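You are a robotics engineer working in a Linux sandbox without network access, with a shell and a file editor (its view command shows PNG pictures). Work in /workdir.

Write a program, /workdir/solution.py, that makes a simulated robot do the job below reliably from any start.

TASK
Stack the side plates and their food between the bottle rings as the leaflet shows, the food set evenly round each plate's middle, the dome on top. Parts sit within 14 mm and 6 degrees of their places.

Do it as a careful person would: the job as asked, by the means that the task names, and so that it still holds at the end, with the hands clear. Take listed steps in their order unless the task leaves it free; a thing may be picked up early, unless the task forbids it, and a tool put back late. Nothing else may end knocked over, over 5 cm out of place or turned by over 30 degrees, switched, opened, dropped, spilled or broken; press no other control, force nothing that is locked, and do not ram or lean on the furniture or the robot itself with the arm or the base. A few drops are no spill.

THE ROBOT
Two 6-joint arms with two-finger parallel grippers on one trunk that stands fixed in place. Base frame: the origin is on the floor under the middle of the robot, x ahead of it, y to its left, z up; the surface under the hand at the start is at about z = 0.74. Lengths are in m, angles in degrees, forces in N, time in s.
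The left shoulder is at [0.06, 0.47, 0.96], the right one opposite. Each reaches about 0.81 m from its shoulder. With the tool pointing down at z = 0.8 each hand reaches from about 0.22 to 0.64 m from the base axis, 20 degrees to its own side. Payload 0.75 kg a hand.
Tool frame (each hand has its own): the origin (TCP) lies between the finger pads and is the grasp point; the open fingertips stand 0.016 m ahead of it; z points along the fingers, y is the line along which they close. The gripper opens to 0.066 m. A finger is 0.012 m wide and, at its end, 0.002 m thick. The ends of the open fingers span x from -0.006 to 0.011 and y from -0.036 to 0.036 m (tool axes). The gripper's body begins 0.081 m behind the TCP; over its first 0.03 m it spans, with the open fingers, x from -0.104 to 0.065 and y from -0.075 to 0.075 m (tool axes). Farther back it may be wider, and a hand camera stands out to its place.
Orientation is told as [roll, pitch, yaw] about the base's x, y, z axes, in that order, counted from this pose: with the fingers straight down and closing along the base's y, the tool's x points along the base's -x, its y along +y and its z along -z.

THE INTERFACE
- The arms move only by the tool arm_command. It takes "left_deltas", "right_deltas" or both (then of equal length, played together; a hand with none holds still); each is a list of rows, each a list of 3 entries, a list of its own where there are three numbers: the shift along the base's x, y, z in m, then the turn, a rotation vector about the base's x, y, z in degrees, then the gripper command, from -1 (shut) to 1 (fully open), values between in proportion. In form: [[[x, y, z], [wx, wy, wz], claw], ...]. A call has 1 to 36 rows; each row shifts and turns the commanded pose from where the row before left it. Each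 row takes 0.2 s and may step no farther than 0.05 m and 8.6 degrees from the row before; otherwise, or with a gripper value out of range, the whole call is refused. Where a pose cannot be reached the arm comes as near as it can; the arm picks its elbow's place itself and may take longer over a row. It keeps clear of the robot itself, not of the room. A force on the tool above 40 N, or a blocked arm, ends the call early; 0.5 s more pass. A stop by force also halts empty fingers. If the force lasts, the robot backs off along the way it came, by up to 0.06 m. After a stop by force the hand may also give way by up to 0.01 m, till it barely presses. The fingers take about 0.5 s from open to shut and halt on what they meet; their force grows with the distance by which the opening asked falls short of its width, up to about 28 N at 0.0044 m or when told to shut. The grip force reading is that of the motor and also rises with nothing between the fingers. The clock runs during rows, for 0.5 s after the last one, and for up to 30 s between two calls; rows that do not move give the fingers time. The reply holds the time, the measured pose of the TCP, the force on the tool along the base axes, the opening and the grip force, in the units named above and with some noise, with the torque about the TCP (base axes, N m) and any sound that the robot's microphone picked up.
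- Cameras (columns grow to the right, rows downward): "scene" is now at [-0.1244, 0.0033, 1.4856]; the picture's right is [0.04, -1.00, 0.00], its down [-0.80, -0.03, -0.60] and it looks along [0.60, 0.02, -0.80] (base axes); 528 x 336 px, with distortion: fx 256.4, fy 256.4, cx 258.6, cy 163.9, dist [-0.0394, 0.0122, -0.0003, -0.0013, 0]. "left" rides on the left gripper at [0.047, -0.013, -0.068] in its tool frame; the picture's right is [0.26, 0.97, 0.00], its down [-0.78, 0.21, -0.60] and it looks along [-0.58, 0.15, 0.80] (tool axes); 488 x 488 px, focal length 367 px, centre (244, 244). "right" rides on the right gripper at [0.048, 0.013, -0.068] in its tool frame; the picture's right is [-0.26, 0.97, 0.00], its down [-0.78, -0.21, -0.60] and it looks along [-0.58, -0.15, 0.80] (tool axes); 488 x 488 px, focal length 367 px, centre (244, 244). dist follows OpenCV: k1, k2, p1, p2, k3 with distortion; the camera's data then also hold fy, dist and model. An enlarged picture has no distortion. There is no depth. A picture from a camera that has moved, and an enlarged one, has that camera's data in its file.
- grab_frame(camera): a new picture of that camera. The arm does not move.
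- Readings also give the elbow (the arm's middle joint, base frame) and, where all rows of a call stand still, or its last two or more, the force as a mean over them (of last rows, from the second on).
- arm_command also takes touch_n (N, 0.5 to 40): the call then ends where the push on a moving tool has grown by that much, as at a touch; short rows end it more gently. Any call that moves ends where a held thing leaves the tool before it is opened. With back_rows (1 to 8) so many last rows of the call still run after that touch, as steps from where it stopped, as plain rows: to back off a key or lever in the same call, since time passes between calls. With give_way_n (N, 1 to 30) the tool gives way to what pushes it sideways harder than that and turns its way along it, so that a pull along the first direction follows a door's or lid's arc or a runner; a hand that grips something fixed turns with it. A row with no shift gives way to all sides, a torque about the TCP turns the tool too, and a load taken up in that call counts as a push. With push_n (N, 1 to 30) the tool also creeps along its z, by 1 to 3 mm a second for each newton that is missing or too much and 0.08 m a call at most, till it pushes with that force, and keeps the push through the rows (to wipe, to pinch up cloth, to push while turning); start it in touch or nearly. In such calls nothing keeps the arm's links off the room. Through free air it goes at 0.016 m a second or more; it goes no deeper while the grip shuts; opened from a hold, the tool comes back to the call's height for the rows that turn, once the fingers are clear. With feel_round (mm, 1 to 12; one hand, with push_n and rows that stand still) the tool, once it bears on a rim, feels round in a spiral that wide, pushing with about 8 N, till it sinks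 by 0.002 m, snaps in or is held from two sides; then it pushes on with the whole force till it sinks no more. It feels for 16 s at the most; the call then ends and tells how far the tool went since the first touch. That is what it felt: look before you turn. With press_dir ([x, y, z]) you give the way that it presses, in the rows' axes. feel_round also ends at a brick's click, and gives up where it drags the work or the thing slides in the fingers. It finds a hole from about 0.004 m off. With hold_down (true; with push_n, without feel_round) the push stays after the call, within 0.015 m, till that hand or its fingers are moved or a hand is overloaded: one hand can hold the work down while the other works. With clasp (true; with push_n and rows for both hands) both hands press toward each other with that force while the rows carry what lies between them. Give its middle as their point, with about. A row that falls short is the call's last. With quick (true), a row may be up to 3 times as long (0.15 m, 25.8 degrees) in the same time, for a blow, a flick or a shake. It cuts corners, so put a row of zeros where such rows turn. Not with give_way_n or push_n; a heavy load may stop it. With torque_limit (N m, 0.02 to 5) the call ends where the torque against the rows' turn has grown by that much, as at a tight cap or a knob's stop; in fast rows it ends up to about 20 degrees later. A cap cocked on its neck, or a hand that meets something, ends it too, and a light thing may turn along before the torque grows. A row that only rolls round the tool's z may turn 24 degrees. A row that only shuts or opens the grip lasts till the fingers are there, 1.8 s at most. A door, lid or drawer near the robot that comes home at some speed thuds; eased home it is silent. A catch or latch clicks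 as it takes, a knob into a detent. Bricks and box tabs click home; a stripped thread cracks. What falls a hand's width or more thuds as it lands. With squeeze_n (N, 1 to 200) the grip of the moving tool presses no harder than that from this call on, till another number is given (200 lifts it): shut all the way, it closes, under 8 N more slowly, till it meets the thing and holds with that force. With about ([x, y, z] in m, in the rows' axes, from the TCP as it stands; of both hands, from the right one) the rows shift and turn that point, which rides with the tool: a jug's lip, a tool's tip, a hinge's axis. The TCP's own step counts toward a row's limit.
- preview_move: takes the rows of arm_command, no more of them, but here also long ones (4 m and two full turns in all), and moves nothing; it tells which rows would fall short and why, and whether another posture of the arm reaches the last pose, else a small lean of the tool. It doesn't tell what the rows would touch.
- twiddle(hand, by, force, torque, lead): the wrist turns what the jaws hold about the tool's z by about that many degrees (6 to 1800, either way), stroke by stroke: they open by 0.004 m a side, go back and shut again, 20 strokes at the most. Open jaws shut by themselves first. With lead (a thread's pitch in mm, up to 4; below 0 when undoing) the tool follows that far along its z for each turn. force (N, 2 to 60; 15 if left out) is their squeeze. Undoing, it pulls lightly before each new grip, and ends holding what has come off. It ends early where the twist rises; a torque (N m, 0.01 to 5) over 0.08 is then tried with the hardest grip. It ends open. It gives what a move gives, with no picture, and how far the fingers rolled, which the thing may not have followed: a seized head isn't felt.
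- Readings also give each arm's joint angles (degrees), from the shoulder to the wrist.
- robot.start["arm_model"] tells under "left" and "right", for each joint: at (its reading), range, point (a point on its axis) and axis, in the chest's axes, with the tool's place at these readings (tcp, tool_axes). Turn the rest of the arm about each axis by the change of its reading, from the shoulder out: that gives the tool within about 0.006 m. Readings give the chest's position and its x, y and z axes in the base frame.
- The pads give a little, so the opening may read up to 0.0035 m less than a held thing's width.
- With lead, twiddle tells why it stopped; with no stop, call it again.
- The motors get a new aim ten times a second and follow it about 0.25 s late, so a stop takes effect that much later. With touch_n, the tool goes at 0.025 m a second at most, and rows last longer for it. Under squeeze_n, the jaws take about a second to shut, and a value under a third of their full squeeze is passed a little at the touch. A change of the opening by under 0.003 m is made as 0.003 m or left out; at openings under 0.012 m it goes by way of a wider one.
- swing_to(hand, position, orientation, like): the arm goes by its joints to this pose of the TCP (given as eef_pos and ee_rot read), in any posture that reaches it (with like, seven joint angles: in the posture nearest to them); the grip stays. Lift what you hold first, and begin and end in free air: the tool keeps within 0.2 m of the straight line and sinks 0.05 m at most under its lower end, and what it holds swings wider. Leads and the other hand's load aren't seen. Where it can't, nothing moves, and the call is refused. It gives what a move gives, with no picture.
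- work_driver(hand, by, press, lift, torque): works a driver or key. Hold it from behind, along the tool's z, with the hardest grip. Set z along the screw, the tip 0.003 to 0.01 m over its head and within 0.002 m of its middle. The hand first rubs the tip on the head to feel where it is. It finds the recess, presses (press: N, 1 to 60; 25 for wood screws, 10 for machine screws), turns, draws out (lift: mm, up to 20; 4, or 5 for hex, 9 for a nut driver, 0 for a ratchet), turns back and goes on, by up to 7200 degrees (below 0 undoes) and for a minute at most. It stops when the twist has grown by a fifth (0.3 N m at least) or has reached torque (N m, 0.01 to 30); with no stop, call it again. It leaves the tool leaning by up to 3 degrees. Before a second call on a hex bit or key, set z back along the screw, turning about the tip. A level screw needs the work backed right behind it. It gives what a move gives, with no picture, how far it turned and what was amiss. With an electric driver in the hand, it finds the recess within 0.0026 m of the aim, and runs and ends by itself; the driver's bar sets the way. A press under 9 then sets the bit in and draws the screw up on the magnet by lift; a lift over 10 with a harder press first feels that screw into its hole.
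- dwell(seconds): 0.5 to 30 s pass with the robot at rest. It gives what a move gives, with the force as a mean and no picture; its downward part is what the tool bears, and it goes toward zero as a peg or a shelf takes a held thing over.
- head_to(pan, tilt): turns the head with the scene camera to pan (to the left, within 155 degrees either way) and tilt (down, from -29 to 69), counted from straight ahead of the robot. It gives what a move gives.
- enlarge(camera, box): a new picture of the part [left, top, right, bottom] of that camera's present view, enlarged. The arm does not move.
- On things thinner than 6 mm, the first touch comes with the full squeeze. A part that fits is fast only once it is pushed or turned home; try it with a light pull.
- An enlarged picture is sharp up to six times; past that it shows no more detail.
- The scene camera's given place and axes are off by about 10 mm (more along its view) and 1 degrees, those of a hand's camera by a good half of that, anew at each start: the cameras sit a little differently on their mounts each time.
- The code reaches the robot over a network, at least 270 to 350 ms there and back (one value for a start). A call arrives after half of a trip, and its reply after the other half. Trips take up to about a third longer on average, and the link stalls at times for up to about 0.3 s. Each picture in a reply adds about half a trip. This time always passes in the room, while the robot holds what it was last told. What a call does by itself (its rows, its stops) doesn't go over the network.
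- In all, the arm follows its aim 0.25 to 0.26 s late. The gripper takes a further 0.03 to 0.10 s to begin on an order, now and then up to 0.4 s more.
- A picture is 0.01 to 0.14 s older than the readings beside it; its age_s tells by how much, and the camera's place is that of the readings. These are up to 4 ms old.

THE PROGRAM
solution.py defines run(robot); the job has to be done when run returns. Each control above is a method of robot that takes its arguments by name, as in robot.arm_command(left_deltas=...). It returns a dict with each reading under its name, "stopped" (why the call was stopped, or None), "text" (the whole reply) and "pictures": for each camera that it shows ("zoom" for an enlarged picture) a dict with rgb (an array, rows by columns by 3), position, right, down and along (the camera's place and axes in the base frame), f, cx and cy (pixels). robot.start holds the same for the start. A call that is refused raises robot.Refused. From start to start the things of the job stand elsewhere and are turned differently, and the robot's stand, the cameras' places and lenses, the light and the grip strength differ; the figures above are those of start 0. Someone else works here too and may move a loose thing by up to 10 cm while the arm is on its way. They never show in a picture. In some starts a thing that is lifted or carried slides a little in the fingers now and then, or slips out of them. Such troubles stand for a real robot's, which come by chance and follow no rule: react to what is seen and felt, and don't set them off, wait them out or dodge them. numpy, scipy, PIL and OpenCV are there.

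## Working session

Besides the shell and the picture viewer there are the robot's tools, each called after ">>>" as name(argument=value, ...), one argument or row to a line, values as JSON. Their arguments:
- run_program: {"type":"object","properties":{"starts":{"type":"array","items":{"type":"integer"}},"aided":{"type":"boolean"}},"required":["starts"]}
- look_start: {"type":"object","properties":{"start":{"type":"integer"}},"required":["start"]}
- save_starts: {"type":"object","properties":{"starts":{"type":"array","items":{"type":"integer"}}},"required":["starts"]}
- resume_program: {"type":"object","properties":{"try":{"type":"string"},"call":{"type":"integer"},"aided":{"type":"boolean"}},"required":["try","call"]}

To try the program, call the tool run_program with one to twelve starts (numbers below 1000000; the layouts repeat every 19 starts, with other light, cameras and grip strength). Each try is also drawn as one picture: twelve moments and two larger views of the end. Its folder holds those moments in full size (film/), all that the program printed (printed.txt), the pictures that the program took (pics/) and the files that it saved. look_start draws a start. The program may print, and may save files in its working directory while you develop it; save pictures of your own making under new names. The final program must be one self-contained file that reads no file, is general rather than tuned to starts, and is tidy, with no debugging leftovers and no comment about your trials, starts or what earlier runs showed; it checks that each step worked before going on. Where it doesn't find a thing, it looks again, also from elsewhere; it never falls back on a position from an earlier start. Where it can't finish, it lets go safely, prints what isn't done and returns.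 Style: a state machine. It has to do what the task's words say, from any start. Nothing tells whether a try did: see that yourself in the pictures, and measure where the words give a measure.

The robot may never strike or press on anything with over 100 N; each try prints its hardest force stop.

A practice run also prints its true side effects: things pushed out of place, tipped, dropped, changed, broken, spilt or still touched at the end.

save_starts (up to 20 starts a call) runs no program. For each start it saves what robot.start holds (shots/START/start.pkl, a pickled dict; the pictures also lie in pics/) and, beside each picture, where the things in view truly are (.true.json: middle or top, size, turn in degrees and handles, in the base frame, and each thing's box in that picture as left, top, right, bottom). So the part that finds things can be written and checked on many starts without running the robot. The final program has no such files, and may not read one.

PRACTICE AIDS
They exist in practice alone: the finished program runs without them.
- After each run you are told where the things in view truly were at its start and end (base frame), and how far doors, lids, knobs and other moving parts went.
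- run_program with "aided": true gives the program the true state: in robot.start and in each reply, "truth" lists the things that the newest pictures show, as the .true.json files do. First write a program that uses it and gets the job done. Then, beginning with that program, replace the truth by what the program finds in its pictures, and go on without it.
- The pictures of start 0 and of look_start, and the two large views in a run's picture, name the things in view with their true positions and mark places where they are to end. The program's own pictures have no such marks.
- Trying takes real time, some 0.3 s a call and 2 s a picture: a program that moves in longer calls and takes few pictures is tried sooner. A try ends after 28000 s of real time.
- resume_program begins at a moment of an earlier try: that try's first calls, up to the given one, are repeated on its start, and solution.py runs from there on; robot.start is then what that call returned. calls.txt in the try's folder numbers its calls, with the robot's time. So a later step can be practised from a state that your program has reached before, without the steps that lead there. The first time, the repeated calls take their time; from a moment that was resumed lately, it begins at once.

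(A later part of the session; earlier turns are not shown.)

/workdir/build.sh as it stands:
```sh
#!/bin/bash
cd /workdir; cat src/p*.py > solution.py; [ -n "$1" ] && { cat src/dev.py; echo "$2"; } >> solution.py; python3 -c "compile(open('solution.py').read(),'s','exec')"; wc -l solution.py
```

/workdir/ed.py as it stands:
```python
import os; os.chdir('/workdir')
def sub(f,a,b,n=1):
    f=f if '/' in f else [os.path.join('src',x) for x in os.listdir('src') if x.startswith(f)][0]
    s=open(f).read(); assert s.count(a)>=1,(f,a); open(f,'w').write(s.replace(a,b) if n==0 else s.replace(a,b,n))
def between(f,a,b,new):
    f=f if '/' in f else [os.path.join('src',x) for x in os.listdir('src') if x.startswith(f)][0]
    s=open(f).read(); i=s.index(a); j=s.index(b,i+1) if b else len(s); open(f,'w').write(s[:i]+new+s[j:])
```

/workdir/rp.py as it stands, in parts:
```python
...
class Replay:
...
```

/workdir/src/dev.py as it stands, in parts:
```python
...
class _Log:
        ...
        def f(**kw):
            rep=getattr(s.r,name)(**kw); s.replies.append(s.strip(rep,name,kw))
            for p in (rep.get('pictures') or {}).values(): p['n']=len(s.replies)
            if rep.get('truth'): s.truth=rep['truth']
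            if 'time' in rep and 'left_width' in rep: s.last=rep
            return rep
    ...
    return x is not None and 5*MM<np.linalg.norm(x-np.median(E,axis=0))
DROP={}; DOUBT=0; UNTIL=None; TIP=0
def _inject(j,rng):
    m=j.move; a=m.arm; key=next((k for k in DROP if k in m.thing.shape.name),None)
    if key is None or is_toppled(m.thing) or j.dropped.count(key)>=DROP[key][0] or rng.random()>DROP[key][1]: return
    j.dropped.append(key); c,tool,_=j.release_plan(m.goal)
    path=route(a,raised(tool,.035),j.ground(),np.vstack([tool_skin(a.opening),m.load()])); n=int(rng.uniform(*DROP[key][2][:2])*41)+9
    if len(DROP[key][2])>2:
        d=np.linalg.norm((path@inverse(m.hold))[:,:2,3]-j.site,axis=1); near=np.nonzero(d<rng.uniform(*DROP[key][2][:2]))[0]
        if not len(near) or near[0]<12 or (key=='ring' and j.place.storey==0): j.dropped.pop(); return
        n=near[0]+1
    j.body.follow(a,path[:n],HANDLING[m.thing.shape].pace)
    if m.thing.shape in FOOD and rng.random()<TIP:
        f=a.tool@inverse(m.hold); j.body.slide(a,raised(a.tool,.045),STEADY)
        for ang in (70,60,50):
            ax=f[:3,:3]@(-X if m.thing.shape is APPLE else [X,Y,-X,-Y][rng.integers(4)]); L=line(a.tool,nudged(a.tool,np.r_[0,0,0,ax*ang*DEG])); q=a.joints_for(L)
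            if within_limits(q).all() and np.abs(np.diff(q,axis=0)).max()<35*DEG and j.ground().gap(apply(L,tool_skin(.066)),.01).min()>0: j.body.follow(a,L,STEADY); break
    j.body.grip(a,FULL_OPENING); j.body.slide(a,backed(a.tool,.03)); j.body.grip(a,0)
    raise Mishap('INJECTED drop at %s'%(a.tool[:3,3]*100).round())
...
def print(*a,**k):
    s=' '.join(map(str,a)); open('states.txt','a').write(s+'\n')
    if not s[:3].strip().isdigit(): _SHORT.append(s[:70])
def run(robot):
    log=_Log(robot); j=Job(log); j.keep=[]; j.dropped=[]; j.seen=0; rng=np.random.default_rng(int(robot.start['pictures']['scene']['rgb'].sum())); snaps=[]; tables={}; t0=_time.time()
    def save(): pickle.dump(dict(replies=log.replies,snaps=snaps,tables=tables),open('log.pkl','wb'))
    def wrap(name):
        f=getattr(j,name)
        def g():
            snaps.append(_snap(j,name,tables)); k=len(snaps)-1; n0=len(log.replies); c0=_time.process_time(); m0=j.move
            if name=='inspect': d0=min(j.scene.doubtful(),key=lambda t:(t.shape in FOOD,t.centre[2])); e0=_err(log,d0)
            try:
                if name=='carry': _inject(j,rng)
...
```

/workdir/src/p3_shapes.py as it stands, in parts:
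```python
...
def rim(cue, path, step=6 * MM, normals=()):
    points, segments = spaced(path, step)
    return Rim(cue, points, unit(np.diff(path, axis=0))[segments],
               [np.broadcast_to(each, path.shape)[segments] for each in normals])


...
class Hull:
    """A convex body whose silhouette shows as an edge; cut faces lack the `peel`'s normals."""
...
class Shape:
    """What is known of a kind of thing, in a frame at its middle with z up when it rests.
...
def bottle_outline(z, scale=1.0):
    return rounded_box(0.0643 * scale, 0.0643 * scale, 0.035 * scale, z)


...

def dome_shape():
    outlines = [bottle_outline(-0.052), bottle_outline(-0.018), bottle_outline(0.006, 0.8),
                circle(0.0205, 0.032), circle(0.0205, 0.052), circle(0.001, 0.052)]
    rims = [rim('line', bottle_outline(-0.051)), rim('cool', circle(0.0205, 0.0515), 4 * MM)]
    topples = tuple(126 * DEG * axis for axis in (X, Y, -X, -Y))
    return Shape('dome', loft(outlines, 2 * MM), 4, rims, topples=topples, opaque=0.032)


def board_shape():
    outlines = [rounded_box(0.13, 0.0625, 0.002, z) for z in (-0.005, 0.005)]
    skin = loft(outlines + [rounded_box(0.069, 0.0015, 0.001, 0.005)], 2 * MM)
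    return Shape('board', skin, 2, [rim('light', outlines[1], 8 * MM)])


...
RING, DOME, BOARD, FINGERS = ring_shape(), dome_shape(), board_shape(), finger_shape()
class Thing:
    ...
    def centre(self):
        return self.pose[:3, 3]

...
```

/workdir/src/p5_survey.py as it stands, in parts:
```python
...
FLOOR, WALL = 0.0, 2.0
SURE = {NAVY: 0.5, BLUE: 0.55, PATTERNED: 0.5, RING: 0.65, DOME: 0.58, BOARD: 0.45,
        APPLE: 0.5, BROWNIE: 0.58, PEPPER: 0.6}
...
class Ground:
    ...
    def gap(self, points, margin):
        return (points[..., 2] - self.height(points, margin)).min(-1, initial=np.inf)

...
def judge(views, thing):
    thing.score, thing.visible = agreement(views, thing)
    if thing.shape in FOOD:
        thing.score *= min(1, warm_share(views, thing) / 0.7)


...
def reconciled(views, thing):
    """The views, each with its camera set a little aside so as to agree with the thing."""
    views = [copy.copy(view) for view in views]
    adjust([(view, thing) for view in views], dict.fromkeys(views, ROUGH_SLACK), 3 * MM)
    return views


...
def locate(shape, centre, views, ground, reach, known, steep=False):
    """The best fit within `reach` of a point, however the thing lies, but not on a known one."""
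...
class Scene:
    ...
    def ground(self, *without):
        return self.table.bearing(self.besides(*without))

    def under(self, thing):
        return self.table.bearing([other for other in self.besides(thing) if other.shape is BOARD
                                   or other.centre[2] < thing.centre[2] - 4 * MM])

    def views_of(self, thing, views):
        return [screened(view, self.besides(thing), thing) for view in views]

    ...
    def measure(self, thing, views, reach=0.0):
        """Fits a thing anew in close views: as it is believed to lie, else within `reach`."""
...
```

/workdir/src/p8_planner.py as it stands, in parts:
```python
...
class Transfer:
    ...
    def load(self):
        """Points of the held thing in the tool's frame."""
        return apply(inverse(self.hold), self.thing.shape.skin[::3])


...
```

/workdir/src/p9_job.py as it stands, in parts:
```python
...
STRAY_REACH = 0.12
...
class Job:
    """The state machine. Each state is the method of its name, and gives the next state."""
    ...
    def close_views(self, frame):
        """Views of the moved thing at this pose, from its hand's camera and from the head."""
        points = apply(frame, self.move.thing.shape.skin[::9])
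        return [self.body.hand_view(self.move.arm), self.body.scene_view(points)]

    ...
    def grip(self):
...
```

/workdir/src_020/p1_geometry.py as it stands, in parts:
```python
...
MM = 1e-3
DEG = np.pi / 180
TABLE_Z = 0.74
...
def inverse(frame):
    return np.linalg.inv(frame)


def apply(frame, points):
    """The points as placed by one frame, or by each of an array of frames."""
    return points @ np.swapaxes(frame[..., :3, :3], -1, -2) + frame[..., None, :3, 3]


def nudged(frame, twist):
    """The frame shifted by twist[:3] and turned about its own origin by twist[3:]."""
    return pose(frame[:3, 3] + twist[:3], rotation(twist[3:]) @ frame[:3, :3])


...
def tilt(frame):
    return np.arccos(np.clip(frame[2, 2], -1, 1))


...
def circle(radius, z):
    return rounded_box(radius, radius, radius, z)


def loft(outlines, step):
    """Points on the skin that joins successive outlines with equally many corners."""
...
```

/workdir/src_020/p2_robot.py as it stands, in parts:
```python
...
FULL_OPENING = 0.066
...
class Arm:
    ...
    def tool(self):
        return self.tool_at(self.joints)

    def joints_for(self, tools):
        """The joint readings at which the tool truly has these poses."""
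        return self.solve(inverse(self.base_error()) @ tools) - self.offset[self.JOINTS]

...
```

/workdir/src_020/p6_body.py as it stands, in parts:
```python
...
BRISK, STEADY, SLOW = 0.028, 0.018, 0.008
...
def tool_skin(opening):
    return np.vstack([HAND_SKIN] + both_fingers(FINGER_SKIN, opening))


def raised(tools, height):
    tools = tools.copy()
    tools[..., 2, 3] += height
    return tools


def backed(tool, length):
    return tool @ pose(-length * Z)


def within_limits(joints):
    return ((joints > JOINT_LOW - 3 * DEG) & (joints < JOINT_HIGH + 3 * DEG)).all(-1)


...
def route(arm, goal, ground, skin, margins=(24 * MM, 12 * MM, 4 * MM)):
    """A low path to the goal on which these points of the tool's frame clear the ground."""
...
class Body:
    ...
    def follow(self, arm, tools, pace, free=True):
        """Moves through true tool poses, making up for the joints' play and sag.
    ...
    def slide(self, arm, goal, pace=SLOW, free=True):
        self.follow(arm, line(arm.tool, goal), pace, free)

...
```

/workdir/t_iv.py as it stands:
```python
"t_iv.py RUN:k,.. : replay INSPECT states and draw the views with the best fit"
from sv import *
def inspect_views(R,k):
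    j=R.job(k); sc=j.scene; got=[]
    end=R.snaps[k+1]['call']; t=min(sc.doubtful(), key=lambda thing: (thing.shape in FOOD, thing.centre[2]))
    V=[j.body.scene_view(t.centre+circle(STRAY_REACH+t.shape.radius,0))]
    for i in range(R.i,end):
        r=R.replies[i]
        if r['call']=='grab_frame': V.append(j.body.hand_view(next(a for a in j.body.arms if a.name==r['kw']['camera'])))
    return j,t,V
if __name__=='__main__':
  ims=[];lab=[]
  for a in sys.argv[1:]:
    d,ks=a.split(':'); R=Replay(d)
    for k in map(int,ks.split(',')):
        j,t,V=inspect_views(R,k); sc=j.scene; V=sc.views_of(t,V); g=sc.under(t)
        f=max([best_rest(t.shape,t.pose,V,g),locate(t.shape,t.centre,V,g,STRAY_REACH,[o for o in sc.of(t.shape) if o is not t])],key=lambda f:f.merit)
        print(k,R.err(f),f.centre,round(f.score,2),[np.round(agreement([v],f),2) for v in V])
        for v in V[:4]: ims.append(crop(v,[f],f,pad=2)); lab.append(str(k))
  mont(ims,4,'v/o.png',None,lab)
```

View /workdir/v/o.png

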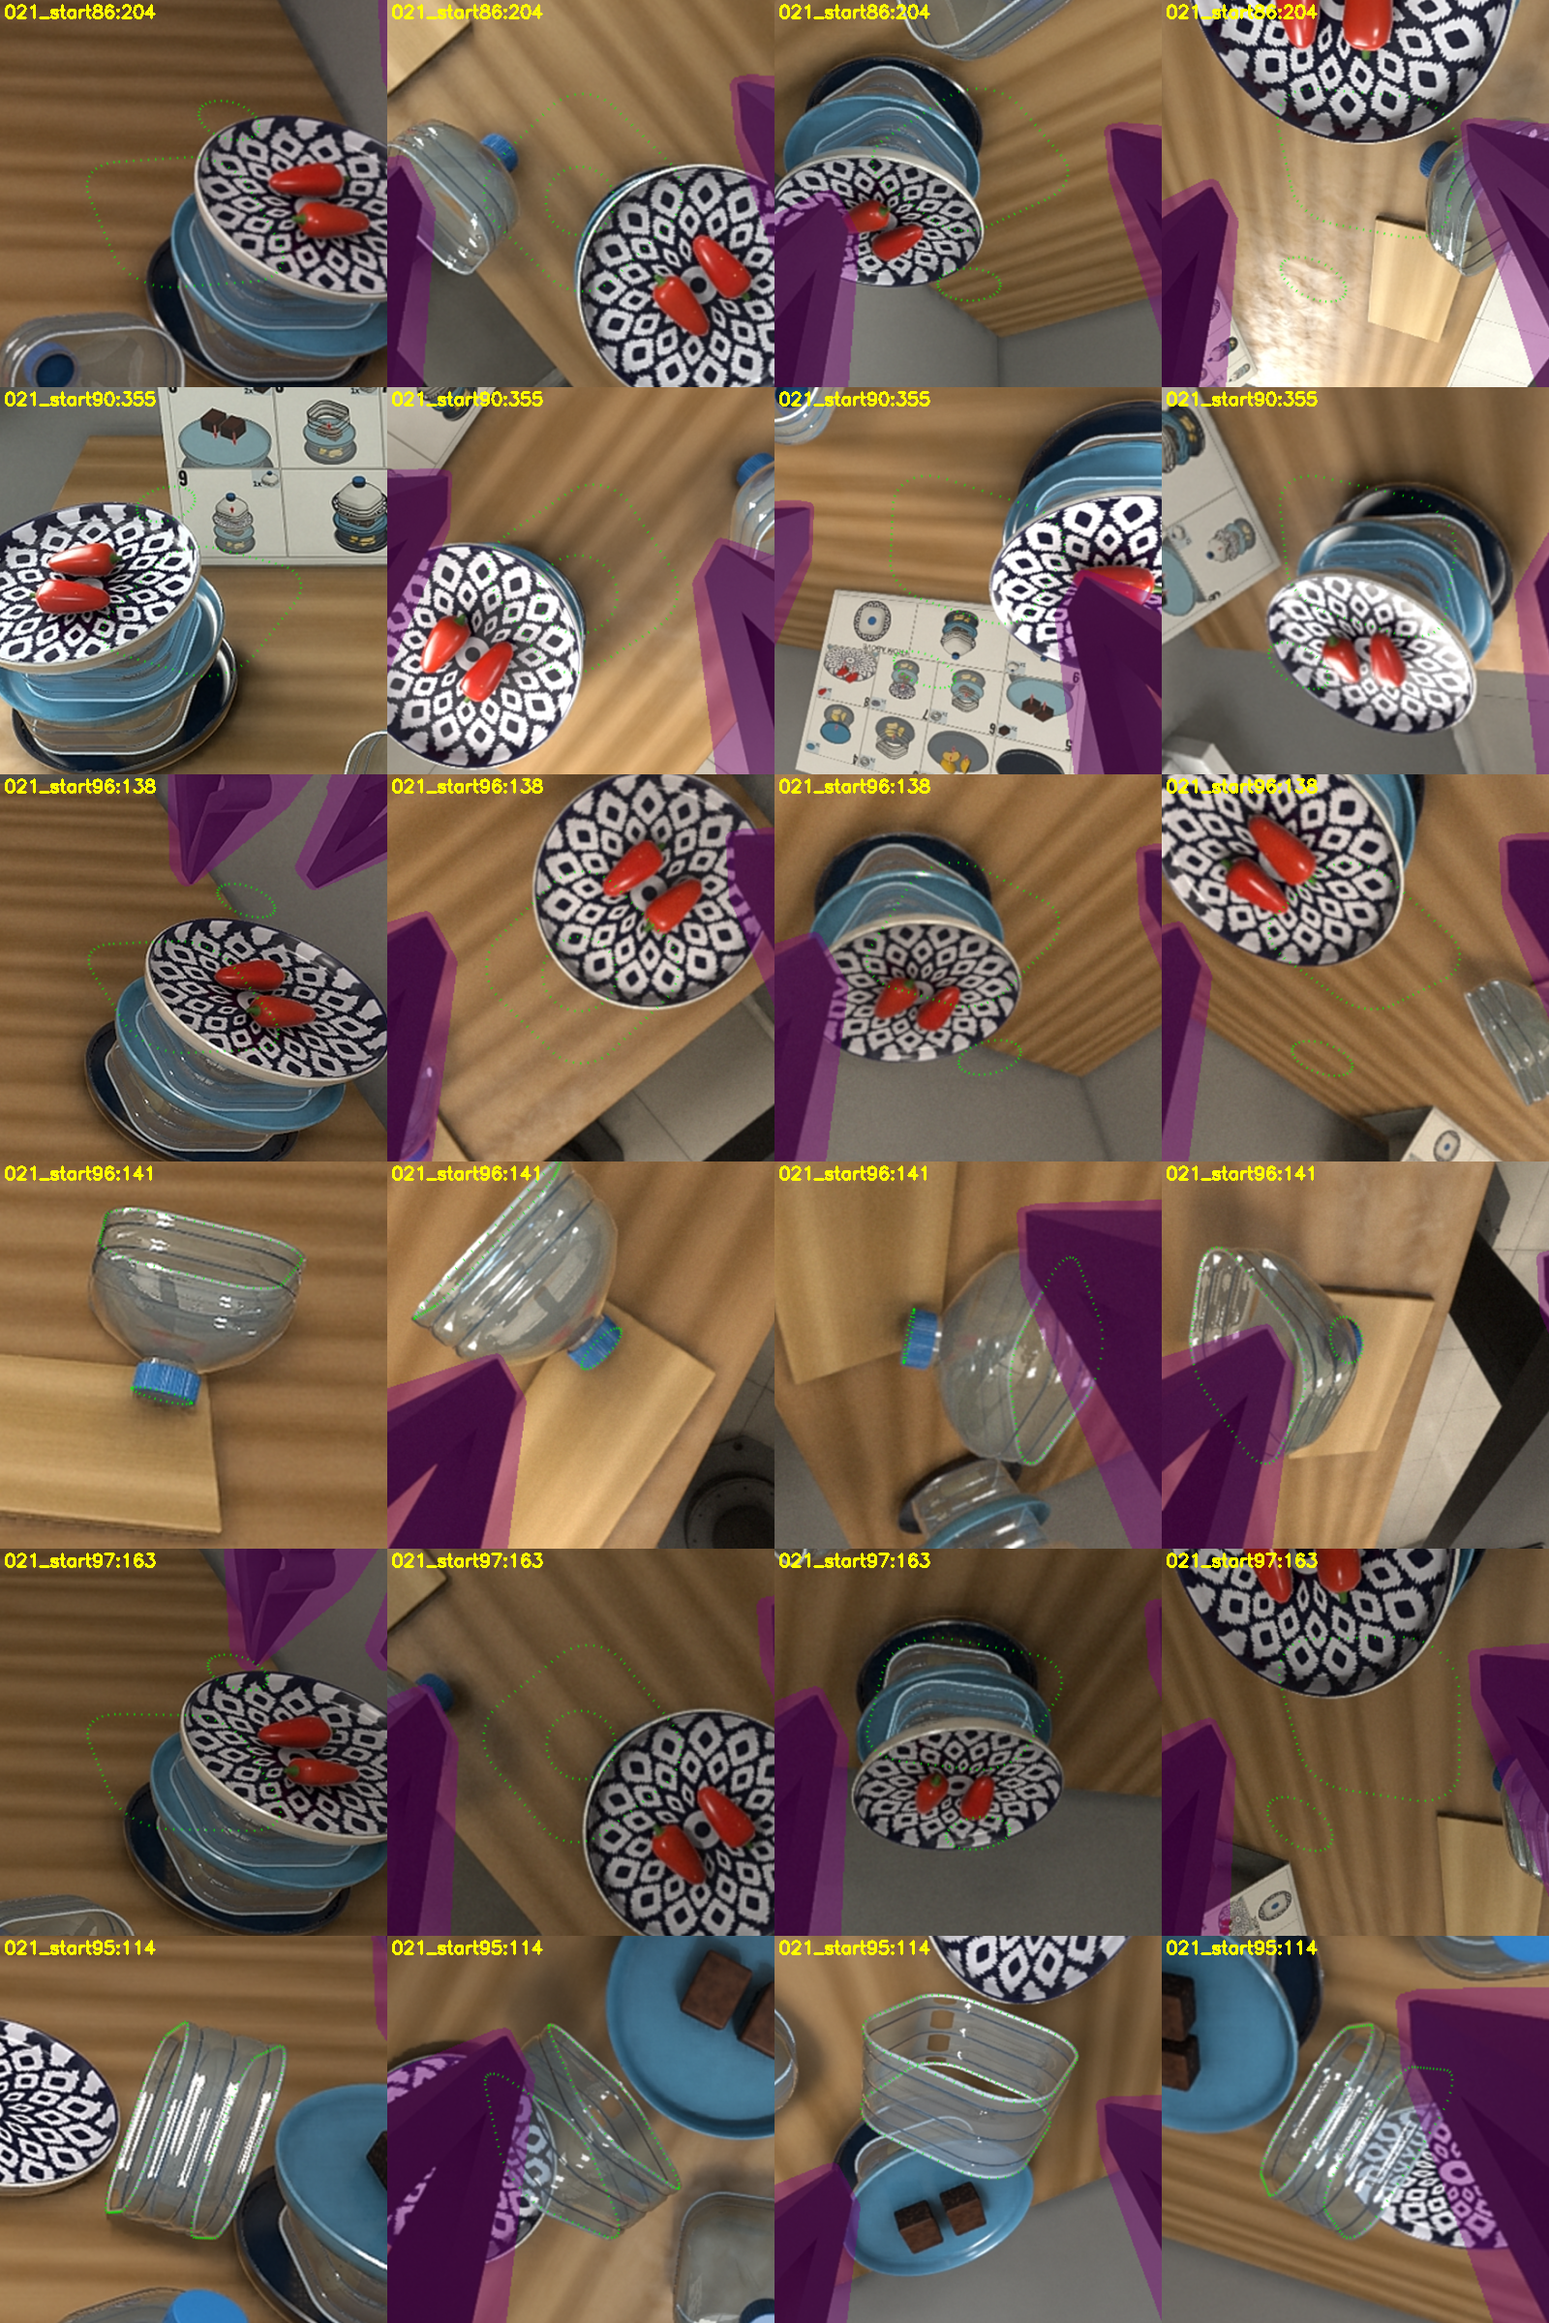

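```bash
cd /workdir && cat > t_dh.py <<'E'
from t_iv import *
RIMS=DOME.rims
def model(h):
    DOME.rims,DOME.hull=(RIMS[:1],Hull('cool',np.vstack([circle(.0205,.0515)[::3],circle(.0205,h)[::3]]))) if h else (RIMS,None)
HS=(0,.032,.035,.038)
rows={}
for d in sorted(glob.glob('runs/018*'))[:10]:
    R=Replay(d)
    for k,n in enumerate(R.snaps):
        if n['state'] not in('check','approach') or not isinstance(n['move']['thing'],int) or 'dome' not in n['things'][n['move']['thing']][0]: continue
        out=[]
        for h in HS:
            model(h); j=R.job(k); t=j.move.thing
            V=j.close_views(t.pose); j.scene.measure(t,V); out.append((t.score,t.centre.copy(),tilt(t.pose),R.err(t)))
        rows.setdefault(n['state'],[]).append([np.r_[o[0],(o[1]-out[0][1])/MM,o[2]/DEG] for o in out])
for k,v in rows.items():
    v=np.array(v); print(k,len(v)); print('mean',v.mean(0).round(2)); print('min',v[:,:,0].min(0).round(2),'maxshift',np.abs(v[:,:,1:]).max(0).round(1))
for a in ('021_start96:141','021_start86:210','021_start90:358','021_start97:166','021_start86:204','021_start90:355'):
    d,k=a.split(':'); R=Replay(d)
    for h in (0,.035):
        model(h); j,t,V=inspect_views(R,int(k)); V=j.scene.views_of(t,V); f=locate(DOME,t.centre,V,j.scene.under(t),STRAY_REACH,[]); judge(reconciled(V,f),f); print(a,h,R.err(f),round(f.score,2))
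E
time python3 t_dh.py
```

```text
approach 11
mean [[ 0.84  0.    0.    0.    0.06]
 [ 0.87  0.07 -0.03  0.24  0.1 ]
 [ 0.88 -0.15  0.09  0.14  0.07]
 [ 0.86 -0.29  0.16  0.02  0.1 ]]
min [0.8  0.84 0.84 0.82] maxshift [[0.  0.  0.  0.1]
 [0.2 0.2 0.3 0.2]
 [0.3 0.5 0.2 0.1]
 [0.6 0.3 0.1 0.1]]
check 11
mean [[ 0.81  0.    0.    0.    0.06]
 [ 0.85  0.08  0.02  0.25  0.08]
 [ 0.87 -0.11  0.09  0.15  0.05]
 [ 0.83 -0.2   0.15 -0.1   0.12]]
min [0.79 0.83 0.85 0.81] maxshift [[0.  0.  0.  0.1]
 [0.2 0.3 0.3 0.1]
 [0.3 0.7 0.3 0.1]
 [0.5 0.5 0.5 0.2]]
021_start96:141 0 [  5.9   1.3   0.9   0.3 117.8 118. ] 0.65
021_start96:141 0.035 [  5.5   1.2   1.3   0.6 117.7 118. ] 0.81
021_start86:210 0 [ -0.5   0.6   0.3   0.6 126.  126. ] 0.67
021_start86:210 0.035 [ -0.3   0.7   0.4   0.7 126.  126. ] 0.84
021_start90:358 0 [  3.6  -1.2   0.9  -0.5 126.1 126. ] 0.7
021_start90:358 0.035 [  3.7  -1.    1.   -0.4 126.1 126. ] 0.8
021_start97:166 0 [  0.3  -3.7  -0.   -0.2 126.  126. ] 0.58
021_start97:166 0.035 [  0.7  -3.8  -0.1  -0.3 125.9 126. ] 0.76
021_start86:204 0 [ -0.4   1.1  -0.2   0.5 126.  126. ] 0.56
021_start86:204 0.035 [ -0.3   1.4  -0.1   0.9 126.  126. ] 0.76
021_start90:355 0 [167.7 306.4 143.6  32.4   0.  126. ] 0.51
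021_start90:355 0.035 [161.8 308.5 143.5 -31.7   0.  126. ] 0.42
real	3m8.002s
user	3m6.895s
sys	0m1.019s
```

```bash
cd /workdir && cat > /tmp/e.py <<'E'
import sys; sys.path.insert(0,'/workdir')
from ed import *
between('p3',"def dome_shape():","def board_shape",'''def dome_shape():
    outlines = [bottle_outline(-0.052), bottle_outline(-0.018), bottle_outline(0.006, 0.8),
                circle(0.0205, 0.032), circle(0.0205, 0.052), circle(0.001, 0.052)]
    cap = Hull('cool', np.vstack([circle(0.0205, z)[::3] for z in (0.035, 0.0515)]))
    return Shape('dome', loft(outlines, 2 * MM), 4, [rim('line', bottle_outline(-0.051))], cap,
                 tuple(126 * DEG * axis for axis in (X, Y, -X, -Y)), opaque=0.032)


''')
sub('p5',"DOME: 0.58","DOME: 0.62")
sub('/workdir/src/dev.py',"    j.body.grip(a,FULL_OPENING); j.body.slide(a,backed(a.tool,.03))","""    if m.thing.shape in (DOME,RING) and rng.random()<TIP:
        f=a.tool@inverse(m.hold); j.body.slide(a,raised(a.tool,.05),STEADY); done=False
        for ang in ((105,98,92) if m.thing.shape is DOME else (88,80)):
            for q4 in rng.permutation(4):
                ax=f[:3,:3]@[X,Y,-X,-Y][q4]; g=nudged(a.tool,np.r_[0,0,0,ax*ang*DEG]); g[2,3]=TABLE_Z+.11
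                while j.ground().gap(apply(g,np.vstack([tool_skin(.066),m.load()])),.01)<.01 and g[2,3]<.93: g[2,3]+=.01
                P=None if done or g[2,3]>.92 or not within_limits(a.joints_for(backed(g,.09))) else route(a,g,j.ground(),np.vstack([tool_skin(a.opening),m.load()]))
                if P is not None: j.body.follow(a,P,STEADY); done=True
    j.body.grip(a,FULL_OPENING); j.body.slide(a,backed(a.tool,.03))""")
sub('/workdir/src/dev.py',"log=_Log(robot); j=Job(log);","log=_Log(robot); j=Job(log); j.places=ONLY or j.places;")
sub('/workdir/src/dev.py',"DROP={}; DOUBT=0;","ONLY=None; DROP={}; DOUBT=0;")
E
python3 /tmp/e.py; ./build.sh dev 'ONLY=[Place(NAVY,0),Place(RING,0),Place(BLUE,1),Place(DOME,1)]; TIP=1; DROP={"dome":(1,1,(.0,.3)),"ring":(1,.5,(.0,.3))}'
```

```text
2535 solution.py
```

>>> run_program(
  starts=[98,99,100,101,102,103,104,105],
  aided=true,
)

```text
start 98: the program ran to its end; ended at 1192 s after 418 calls; force stops 0; side effects: none; picture: runs/022_start98/film.png
truly, at the start (base frame, m): navy side plate middle [0.578, -0.093, 0.75], turned -94.0 degrees; pale blue side plate middle [0.579, 0.137, 0.75], turned -88.0 degrees; patterned side plate middle [0.597, -0.341, 0.75], turned -117.0 degrees; bottle ring middle [0.422, 0.319, 0.77], turned -90.0 degrees; bottle ring middle [0.386, 0.111, 0.77], turned -90.0 degrees; bottle dome middle [0.378, -0.422, 0.792], turned -96.0 degrees; apple piece middle [0.412, -0.065, 0.764], turned -95.0 degrees; apple piece middle [0.356, -0.065, 0.764], turned -95.0 degrees; apple piece middle [0.414, -0.15, 0.764], turned -90.0 degrees; brownie middle [0.353, -0.15, 0.763], turned -90.0 degrees; brownie middle [0.429, -0.264, 0.763], turned -71.0 degrees; mini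 pepper middle [0.297, -0.166, 0.751], turned 91.0 degrees; mini pepper middle [0.331, -0.276, 0.761], turned -73.0 degrees; snack board middle [0.383, -0.155, 0.745], turned -90.0 degrees
truly, at the end (base frame, m): navy side plate middle [0.536, -0.585, 0.75], turned 171.0 degrees; pale blue side plate middle [0.537, -0.586, 0.816], turned -170.0 degrees; patterned side plate middle [0.597, -0.341, 0.75], turned -117.0 degrees; bottle ring middle [0.422, 0.319, 0.77], turned -90.0 degrees; bottle ring middle [0.538, -0.586, 0.776], turned 179.0 degrees; bottle dome middle [0.413, -0.312, 0.808], turned -104.0 degrees; apple piece middle [0.412, -0.065, 0.764], turned -95.0 degrees; apple piece middle [0.356, -0.065, 0.764], turned -95.0 degrees; apple piece middle [0.414, -0.15, 0.764], turned -90.0 degrees; brownie middle [0.353, -0.15, 0.763], turned -90.0 degrees; brownie middle [0.43, -0.263, 0.763], turned -71.0 degrees; mini pepper middle [0.297, -0.166, 0.751], turned 91.0 degrees; mini pepper middle [0.331, -0.275, 0.761], turned -74.0 degrees
carry: INJECTED drop at [ 37. -46.  88.] | Not done (not found: brownie). Still to be stacked: dome. | moves 5 mishaps 1 calls 419 sim 1183.5 real 1067

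start 99: the program ran to its end; ended at 704 s after 360 calls; force stops 0; side effects: none; picture: runs/022_start99/film.png
truly, at the start (base frame, m): navy side plate middle [0.591, 0.034, 0.75], turned -71.0 degrees; pale blue side plate middle [0.592, 0.299, 0.75], turned -77.0 degrees; patterned side plate middle [0.589, -0.245, 0.75], turned 77.0 degrees; bottle ring middle [0.384, 0.44, 0.77], turned -87.0 degrees; bottle ring middle [0.378, 0.214, 0.77], turned -89.0 degrees; bottle dome middle [0.379, -0.262, 0.792], turned -85.0 degrees; apple piece middle [0.412, 0.085, 0.764], turned -95.0 degrees; apple piece middle [0.356, 0.085, 0.764], turned -95.0 degrees; apple piece middle [0.414, 0.0, 0.764], turned -90.0 degrees; brownie middle [0.307, 0.008, 0.759], turned 91.0 degrees; brownie middle [0.415, -0.09, 0.763], turned -85.0 degrees; mini pepper middle [0.354, -0.065, 0.761], turned 4.0 degrees; mini pepper middle [0.354, -0.113, 0.761], turned 7.0 degrees; snack board middle [0.383, -0.005, 0.745], turned -90.0 degrees
truly, at the end (base frame, m): navy side plate middle [0.475, -0.451, 0.75], turned 137.0 degrees; pale blue side plate middle [0.474, -0.45, 0.816], turned -177.0 degrees; patterned side plate middle [0.589, -0.245, 0.75], turned 77.0 degrees; bottle ring middle [0.383, 0.438, 0.77], turned -87.0 degrees; bottle ring middle [0.474, -0.45, 0.776], turned -91.0 degrees; bottle dome middle [0.478, -0.451, 0.864], turned -90.0 degrees; apple piece middle [0.412, 0.085, 0.764], turned -95.0 degrees; apple piece middle [0.356, 0.085, 0.764], turned -95.0 degrees; apple piece middle [0.414, 0.0, 0.764], turned -90.0 degrees; brownie middle [0.307, 0.008, 0.759], turned 91.0 degrees; brownie middle [0.415, -0.09, 0.763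], turned -85.0 degrees; mini pepper middle [0.354, -0.065, 0.761], turned 4.0 degrees; mini pepper middle [0.354, -0.113, 0.761], turned 7.0 degrees
carry: INJECTED drop at [40. 48. 89.] | carry: INJECTED drop at [ 40. -28. 104.] | The stack is complete. | moves 8 mishaps 2 calls 361 sim 701.9 real 657

start 100: the program ran to its end; ended at 1098 s after 525 calls; force stops 0; side effects: none; picture: runs/022_start100/film.png
truly, at the start (base frame, m): navy side plate middle [0.533, 0.007, 0.75], turned -85.0 degrees; pale blue side plate middle [0.556, 0.315, 0.75], turned -84.0 degrees; patterned side plate middle [0.58, -0.26, 0.75], turned -86.0 degrees; bottle ring middle [0.342, 0.386, 0.77], turned -93.0 degrees; bottle ring middle [0.328, 0.217, 0.77], turned -92.0 degrees; bottle dome middle [0.357, -0.218, 0.792], turned -97.0 degrees; apple piece middle [0.351, 0.094, 0.764], turned -96.0 degrees; apple piece middle [0.295, 0.095, 0.764], turned -96.0 degrees; apple piece middle [0.353, 0.01, 0.764], turned -91.0 degrees; brownie middle [0.291, 0.01, 0.763], turned -91.0 degrees; brownie middle [0.366, -0.078, 0.763], turned -64.0 degrees; mini pepper middle [0.292, -0.055, 0.761], turned 3.0 degrees; mini pepper middle [0.292, -0.103, 0.761], turned 6.0 degrees; snack board middle [0.321, 0.005, 0.745], turned -90.0 degrees
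truly, at the end (base frame, m): navy side plate middle [0.443, -0.452, 0.75], turned 144.0 degrees; pale blue side plate middle [0.445, -0.45, 0.816], turned -179.0 degrees; patterned side plate middle [0.58, -0.26, 0.75], turned -86.0 degrees; bottle ring middle [0.342, 0.386, 0.77], turned -93.0 degrees; bottle ring middle [0.444, -0.45, 0.776], turned -90.0 degrees; bottle dome middle [0.446, -0.45, 0.864], turned 179.0 degrees; apple piece middle [0.351, 0.094, 0.764], turned -96.0 degrees; apple piece middle [0.295, 0.095, 0.764], turned -96.0 degrees; apple piece middle [0.353, 0.01, 0.764], turned -91.0 degrees; brownie middle [0.291, 0.01, 0.763], turned -91.0 degrees; brownie middle [0.366, -0.078, 0.763], turned -64.0 degrees; mini pepper middle [0.292, -0.055, 0.761], turned 3.0 degrees; mini pepper middle [0.292, -0.103, 0.761], turned 6.0 degrees
carry: INJECTED drop at [39. 25. 88.] | set_down: something is in the way of the left hand | set_down: something is in the way of the left hand | carry: stopped in row 7 (right hand): the held thing left the tool; th | carry: INJECTED drop at [ 38. -27.  91.] | The stack is complete. | moves 12 mishaps 5 calls 526 sim 1096.2 real 1136

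start 101: the program ran to its end; ended at 1434 s after 461 calls; force stops 0; side effects: st dome is still touched; picture: runs/022_start101/film.png
truly, at the start (base frame, m): navy side plate middle [0.589, -0.14, 0.75], turned 158.0 degrees; pale blue side plate middle [0.596, 0.133, 0.75], turned -85.0 degrees; patterned side plate middle [0.614, -0.435, 0.75], turned -20.0 degrees; bottle ring middle [0.394, 0.25, 0.77], turned -83.0 degrees; bottle ring middle [0.387, 0.076, 0.77], turned -83.0 degrees; bottle dome middle [0.39, -0.394, 0.792], turned -74.0 degrees; apple piece middle [0.394, -0.053, 0.764], turned -92.0 degrees; apple piece middle [0.338, -0.057, 0.764], turned -92.0 degrees; apple piece middle [0.402, -0.138, 0.764], turned -86.0 degrees; brownie middle [0.34, -0.142, 0.763], turned -86.0 degrees; brownie middle [0.418, -0.265, 0.763], turned -106.0 degrees; mini pepper middle [0.346, -0.207, 0.761], turned 7.0 degrees; mini pepper middle [0.349, -0.255, 0.761], turned 10.0 degrees; snack board middle [0.371, -0.145, 0.745], turned -86.0 degrees
truly, at the end (base frame, m): navy side plate middle [0.478, -0.614, 0.75], turned 47.0 degrees; pale blue side plate middle [0.479, -0.614, 0.816], turned 146.0 degrees; patterned side plate middle [0.614, -0.435, 0.75], turned -20.0 degrees; bottle ring middle [0.394, 0.25, 0.77], turned -83.0 degrees; bottle ring middle [0.478, -0.613, 0.776], turned -180.0 degrees; bottle dome middle [0.248, -0.417, 0.757], turned -90.0 degrees; apple piece middle [0.394, -0.053, 0.764], turned -92.0 degrees; apple piece middle [0.338, -0.057, 0.764], turned -92.0 degrees; apple piece middle [0.402, -0.138, 0.764], turned -86.0 degrees; brownie middle [0.34, -0.142, 0.763], turned -86.0 degrees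; brownie middle [0.418, -0.265, 0.763], turned -106.0 degrees; mini pepper middle [0.346, -0.207, 0.761], turned 7.0 degrees; mini pepper middle [0.349, -0.255, 0.761], turned 10.0 degrees
carry: INJECTED drop at [ 38. -44.  88.] | Not done (not found: dome). Still to be stacked: dome. | moves 5 mishaps 1 calls 462 sim 1402.5 real 1750

start 102: the program ran to its end; ended at 857 s after 391 calls; force stops 0; side effects: none; picture: runs/022_start102/film.png
truly, at the start (base frame, m): navy side plate middle [0.604, -0.098, 0.75], turned -92.0 degrees; pale blue side plate middle [0.588, 0.146, 0.75], turned -107.0 degrees; patterned side plate middle [0.686, -0.362, 0.75], turned -98.0 degrees; bottle ring middle [0.37, 0.277, 0.77], turned -93.0 degrees; bottle ring middle [0.385, 0.104, 0.77], turned -94.0 degrees; bottle dome middle [0.422, -0.398, 0.792], turned -97.0 degrees; apple piece middle [0.43, -0.047, 0.764], turned -98.0 degrees; apple piece middle [0.374, -0.045, 0.764], turned -98.0 degrees; apple piece middle [0.428, -0.132, 0.764], turned -93.0 degrees; brownie middle [0.324, -0.108, 0.76], turned 175.0 degrees; brownie middle [0.437, -0.247, 0.763], turned 160.0 degrees; mini pepper middle [0.365, -0.194, 0.761], turned 1.0 degrees; mini pepper middle [0.342, -0.251, 0.761], turned 161.0 degrees; snack board middle [0.397, -0.136, 0.745], turned -92.0 degrees
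truly, at the end (base frame, m): navy side plate middle [0.526, -0.59, 0.75], turned 165.0 degrees; pale blue side plate middle [0.526, -0.59, 0.816], turned 172.0 degrees; patterned side plate middle [0.686, -0.362, 0.75], turned -98.0 degrees; bottle ring middle [0.37, 0.277, 0.77], turned -93.0 degrees; bottle ring middle [0.529, -0.593, 0.776], turned -180.0 degrees; bottle dome middle [0.526, -0.591, 0.864], turned -1.0 degrees; apple piece middle [0.43, -0.047, 0.764], turned -98.0 degrees; apple piece middle [0.374, -0.045, 0.764], turned -98.0 degrees; apple piece middle [0.428, -0.132, 0.764], turned -93.0 degrees; brownie middle [0.324, -0.108, 0.76], turned 175.0 degrees; brownie middle [0.437, -0.247, 0.763], turned 160.0 degrees; mini pepper middle [0.365, -0.194, 0.761], turned 1.0 degrees; mini pepper middle [0.342, -0.251, 0.761], turned 161.0 degrees
carry: INJECTED drop at [41. -4. 86.] | carry: INJECTED drop at [ 42. -43.  90.] | The stack is complete. | moves 8 mishaps 2 calls 392 sim 854.5 real 798

start 103: the program ran to its end; ended at 795 s after 363 calls; force stops 0; side effects: none; picture: runs/022_start103/film.png
truly, at the start (base frame, m): navy side plate middle [0.591, -0.128, 0.75], turned -94.0 degrees; pale blue side plate middle [0.585, 0.11, 0.75], turned -72.0 degrees; patterned side plate middle [0.605, -0.494, 0.75], turned -15.0 degrees; bottle ring middle [0.494, 0.329, 0.77], turned -75.0 degrees; bottle ring middle [0.367, 0.099, 0.77], turned -91.0 degrees; bottle dome middle [0.39, -0.437, 0.792], turned -86.0 degrees; apple piece middle [0.412, -0.065, 0.764], turned -95.0 degrees; apple piece middle [0.356, -0.065, 0.764], turned -95.0 degrees; apple piece middle [0.477, -0.323, 0.754], turned -87.0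 degrees; brownie middle [0.404, -0.145, 0.763], turned -176.0 degrees; brownie middle [0.585, -0.275, 0.753], turned -71.0 degrees; mini pepper middle [0.354, -0.215, 0.761], turned 4.0 degrees; mini pepper middle [0.339, -0.272, 0.761], turned -34.0 degrees; snack board middle [0.383, -0.155, 0.745], turned -90.0 degrees
truly, at the end (base frame, m): navy side plate middle [0.432, -0.613, 0.75], turned 132.0 degrees; pale blue side plate middle [0.433, -0.614, 0.816], turned 173.0 degrees; patterned side plate middle [0.605, -0.494, 0.75], turned -15.0 degrees; bottle ring middle [0.494, 0.329, 0.77], turned -75.0 degrees; bottle ring middle [0.431, -0.614, 0.776], turned 90.0 degrees; bottle dome middle [0.431, -0.614, 0.864], turned 180.0 degrees; apple piece middle [0.412, -0.065, 0.764], turned -95.0 degrees; apple piece middle [0.356, -0.065, 0.764], turned -95.0 degrees; apple piece middle [0.477, -0.323, 0.754], turned -87.0 degrees; brownie middle [0.404, -0.145, 0.763], turned -176.0 degrees; brownie middle [0.585, -0.275, 0.753], turned -71.0 degrees; mini pepper middle [0.354, -0.215, 0.761], turned 4.0 degrees; mini pepper middle [0.339, -0.272, 0.761], turned -34.0 degrees
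carry: stopped in row 14 (right hand): the held thing left the tool; t | carry: INJECTED drop at [ 39. -42.  88.] | The stack is complete. | moves 8 mishaps 2 calls 364 sim 792.9 real 741

start 104: the program ran to its end; ended at 1345 s after 473 calls; force stops 0; side effects: st dome is still touched; picture: runs/022_start104/film.png
truly, at the start (base frame, m): navy side plate middle [0.577, 0.021, 0.75], turned -86.0 degrees; pale blue side plate middle [0.574, 0.312, 0.75], turned -91.0 degrees; patterned side plate middle [0.615, -0.252, 0.75], turned -143.0 degrees; bottle ring middle [0.376, 0.407, 0.77], turned -81.0 degrees; bottle ring middle [0.382, 0.233, 0.77], turned -103.0 degrees; bottle dome middle [0.387, -0.268, 0.792], turned -78.0 degrees; apple piece middle [0.424, 0.088, 0.764], turned -100.0 degrees; apple piece middle [0.368, 0.092, 0.764], turned -100.0 degrees; apple piece middle [0.419, 0.003, 0.764], turned -95.0 degrees; brownie middle [0.338, 0.013, 0.763], turned -27.0 degrees; brownie middle [0.443, -0.143, 0.76], turned -77.0 degrees; mini pepper middle [0.354, -0.057, 0.761], turned -1.0 degrees; mini pepper middle [0.351, -0.105, 0.761], turned 2.0 degrees; snack board middle [0.388, 0.001, 0.745], turned -94.0 degrees
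truly, at the end (base frame, m): navy side plate middle [0.49, -0.458, 0.75], turned 132.0 degrees; pale blue side plate middle [0.488, -0.456, 0.816], turned -139.0 degrees; patterned side plate middle [0.615, -0.252, 0.75], turned -143.0 degrees; bottle ring middle [0.49, -0.458, 0.776], turned -91.0 degrees; bottle ring middle [0.382, 0.233, 0.77], turned -103.0 degrees; bottle dome middle [0.243, -0.216, 0.759], turned -104.0 degrees; apple piece middle [0.424, 0.088, 0.764], turned -100.0 degrees; apple piece middle [0.368, 0.092, 0.764], turned -100.0 degrees; apple piece middle [0.42, 0.003, 0.764], turned -94.0 degrees; brownie middle [0.338, 0.013, 0.763], turned -27.0 degrees; brownie middle [0.443, -0.143, 0.76], turned -77.0 degrees; mini pepper middle [0.355, -0.057, 0.761], turned -1.0 degrees; mini pepper middle [0.351, -0.105, 0.761], turned 2.0 degrees
carry: INJECTED drop at [ 42. -33.  92.] | Not done (not found: dome). Still to be stacked: dome. | moves 6 mishaps 1 calls 474 sim 1312.8 real 1615

start 105: the program ran to its end; ended at 811 s after 384 calls; force stops 0; side effects: none; picture: runs/022_start105/film.png
truly, at the start (base frame, m): navy side plate middle [0.588, 0.015, 0.75], turned -104.0 degrees; pale blue side plate middle [0.594, 0.271, 0.75], turned -86.0 degrees; patterned side plate middle [0.6, -0.277, 0.75], turned -76.0 degrees; bottle ring middle [0.393, 0.391, 0.77], turned -85.0 degrees; bottle ring middle [0.379, 0.223, 0.77], turned -95.0 degrees; bottle dome middle [0.388, -0.256, 0.792], turned -81.0 degrees; apple piece middle [0.412, 0.085, 0.764], turned -95.0 degrees; apple piece middle [0.356, 0.085, 0.764], turned -95.0 degrees; apple piece middle [0.414, 0.0, 0.764], turned -90.0 degrees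; brownie middle [0.306, 0.007, 0.759], turned -68.0 degrees; brownie middle [0.431, -0.15, 0.758], turned 5.0 degrees; mini pepper middle [0.354, -0.065, 0.761], turned 4.0 degrees; mini pepper middle [0.354, -0.113, 0.761], turned 6.0 degrees; snack board middle [0.383, -0.005, 0.745], turned -90.0 degrees; stacking leaflet middle [0.836, 0.345, 0.873], turned -86.0 degrees
truly, at the end (base frame, m): navy side plate middle [0.449, -0.454, 0.75], turned 95.0 degrees; pale blue side plate middle [0.45, -0.454, 0.816], turned 159.0 degrees; patterned side plate middle [0.6, -0.277, 0.75], turned -76.0 degrees; bottle ring middle [0.448, -0.454, 0.776], turned 0.0 degrees; bottle ring middle [0.379, 0.214, 0.77], turned -96.0 degrees; bottle dome middle [0.451, -0.454, 0.864], turned -89.0 degrees; apple piece middle [0.412, 0.085, 0.764], turned -95.0 degrees; apple piece middle [0.356, 0.085, 0.764], turned -95.0 degrees; apple piece middle [0.414, 0.0, 0.764], turned -90.0 degrees; brownie middle [0.306, 0.007, 0.759], turned -68.0 degrees; brownie middle [0.431, -0.15, 0.758], turned 5.0 degrees; mini pepper middle [0.354, -0.065, 0.761], turned 4.0 degrees; mini pepper middle [0.354, -0.113, 0.761], turned 6.0 degrees
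carry: INJECTED drop at [39. 38. 90.] | carry: INJECTED drop at [ 41. -29. 104.] | The stack is complete. | moves 8 mishaps 2 calls 385 sim 808.5 real 740
```

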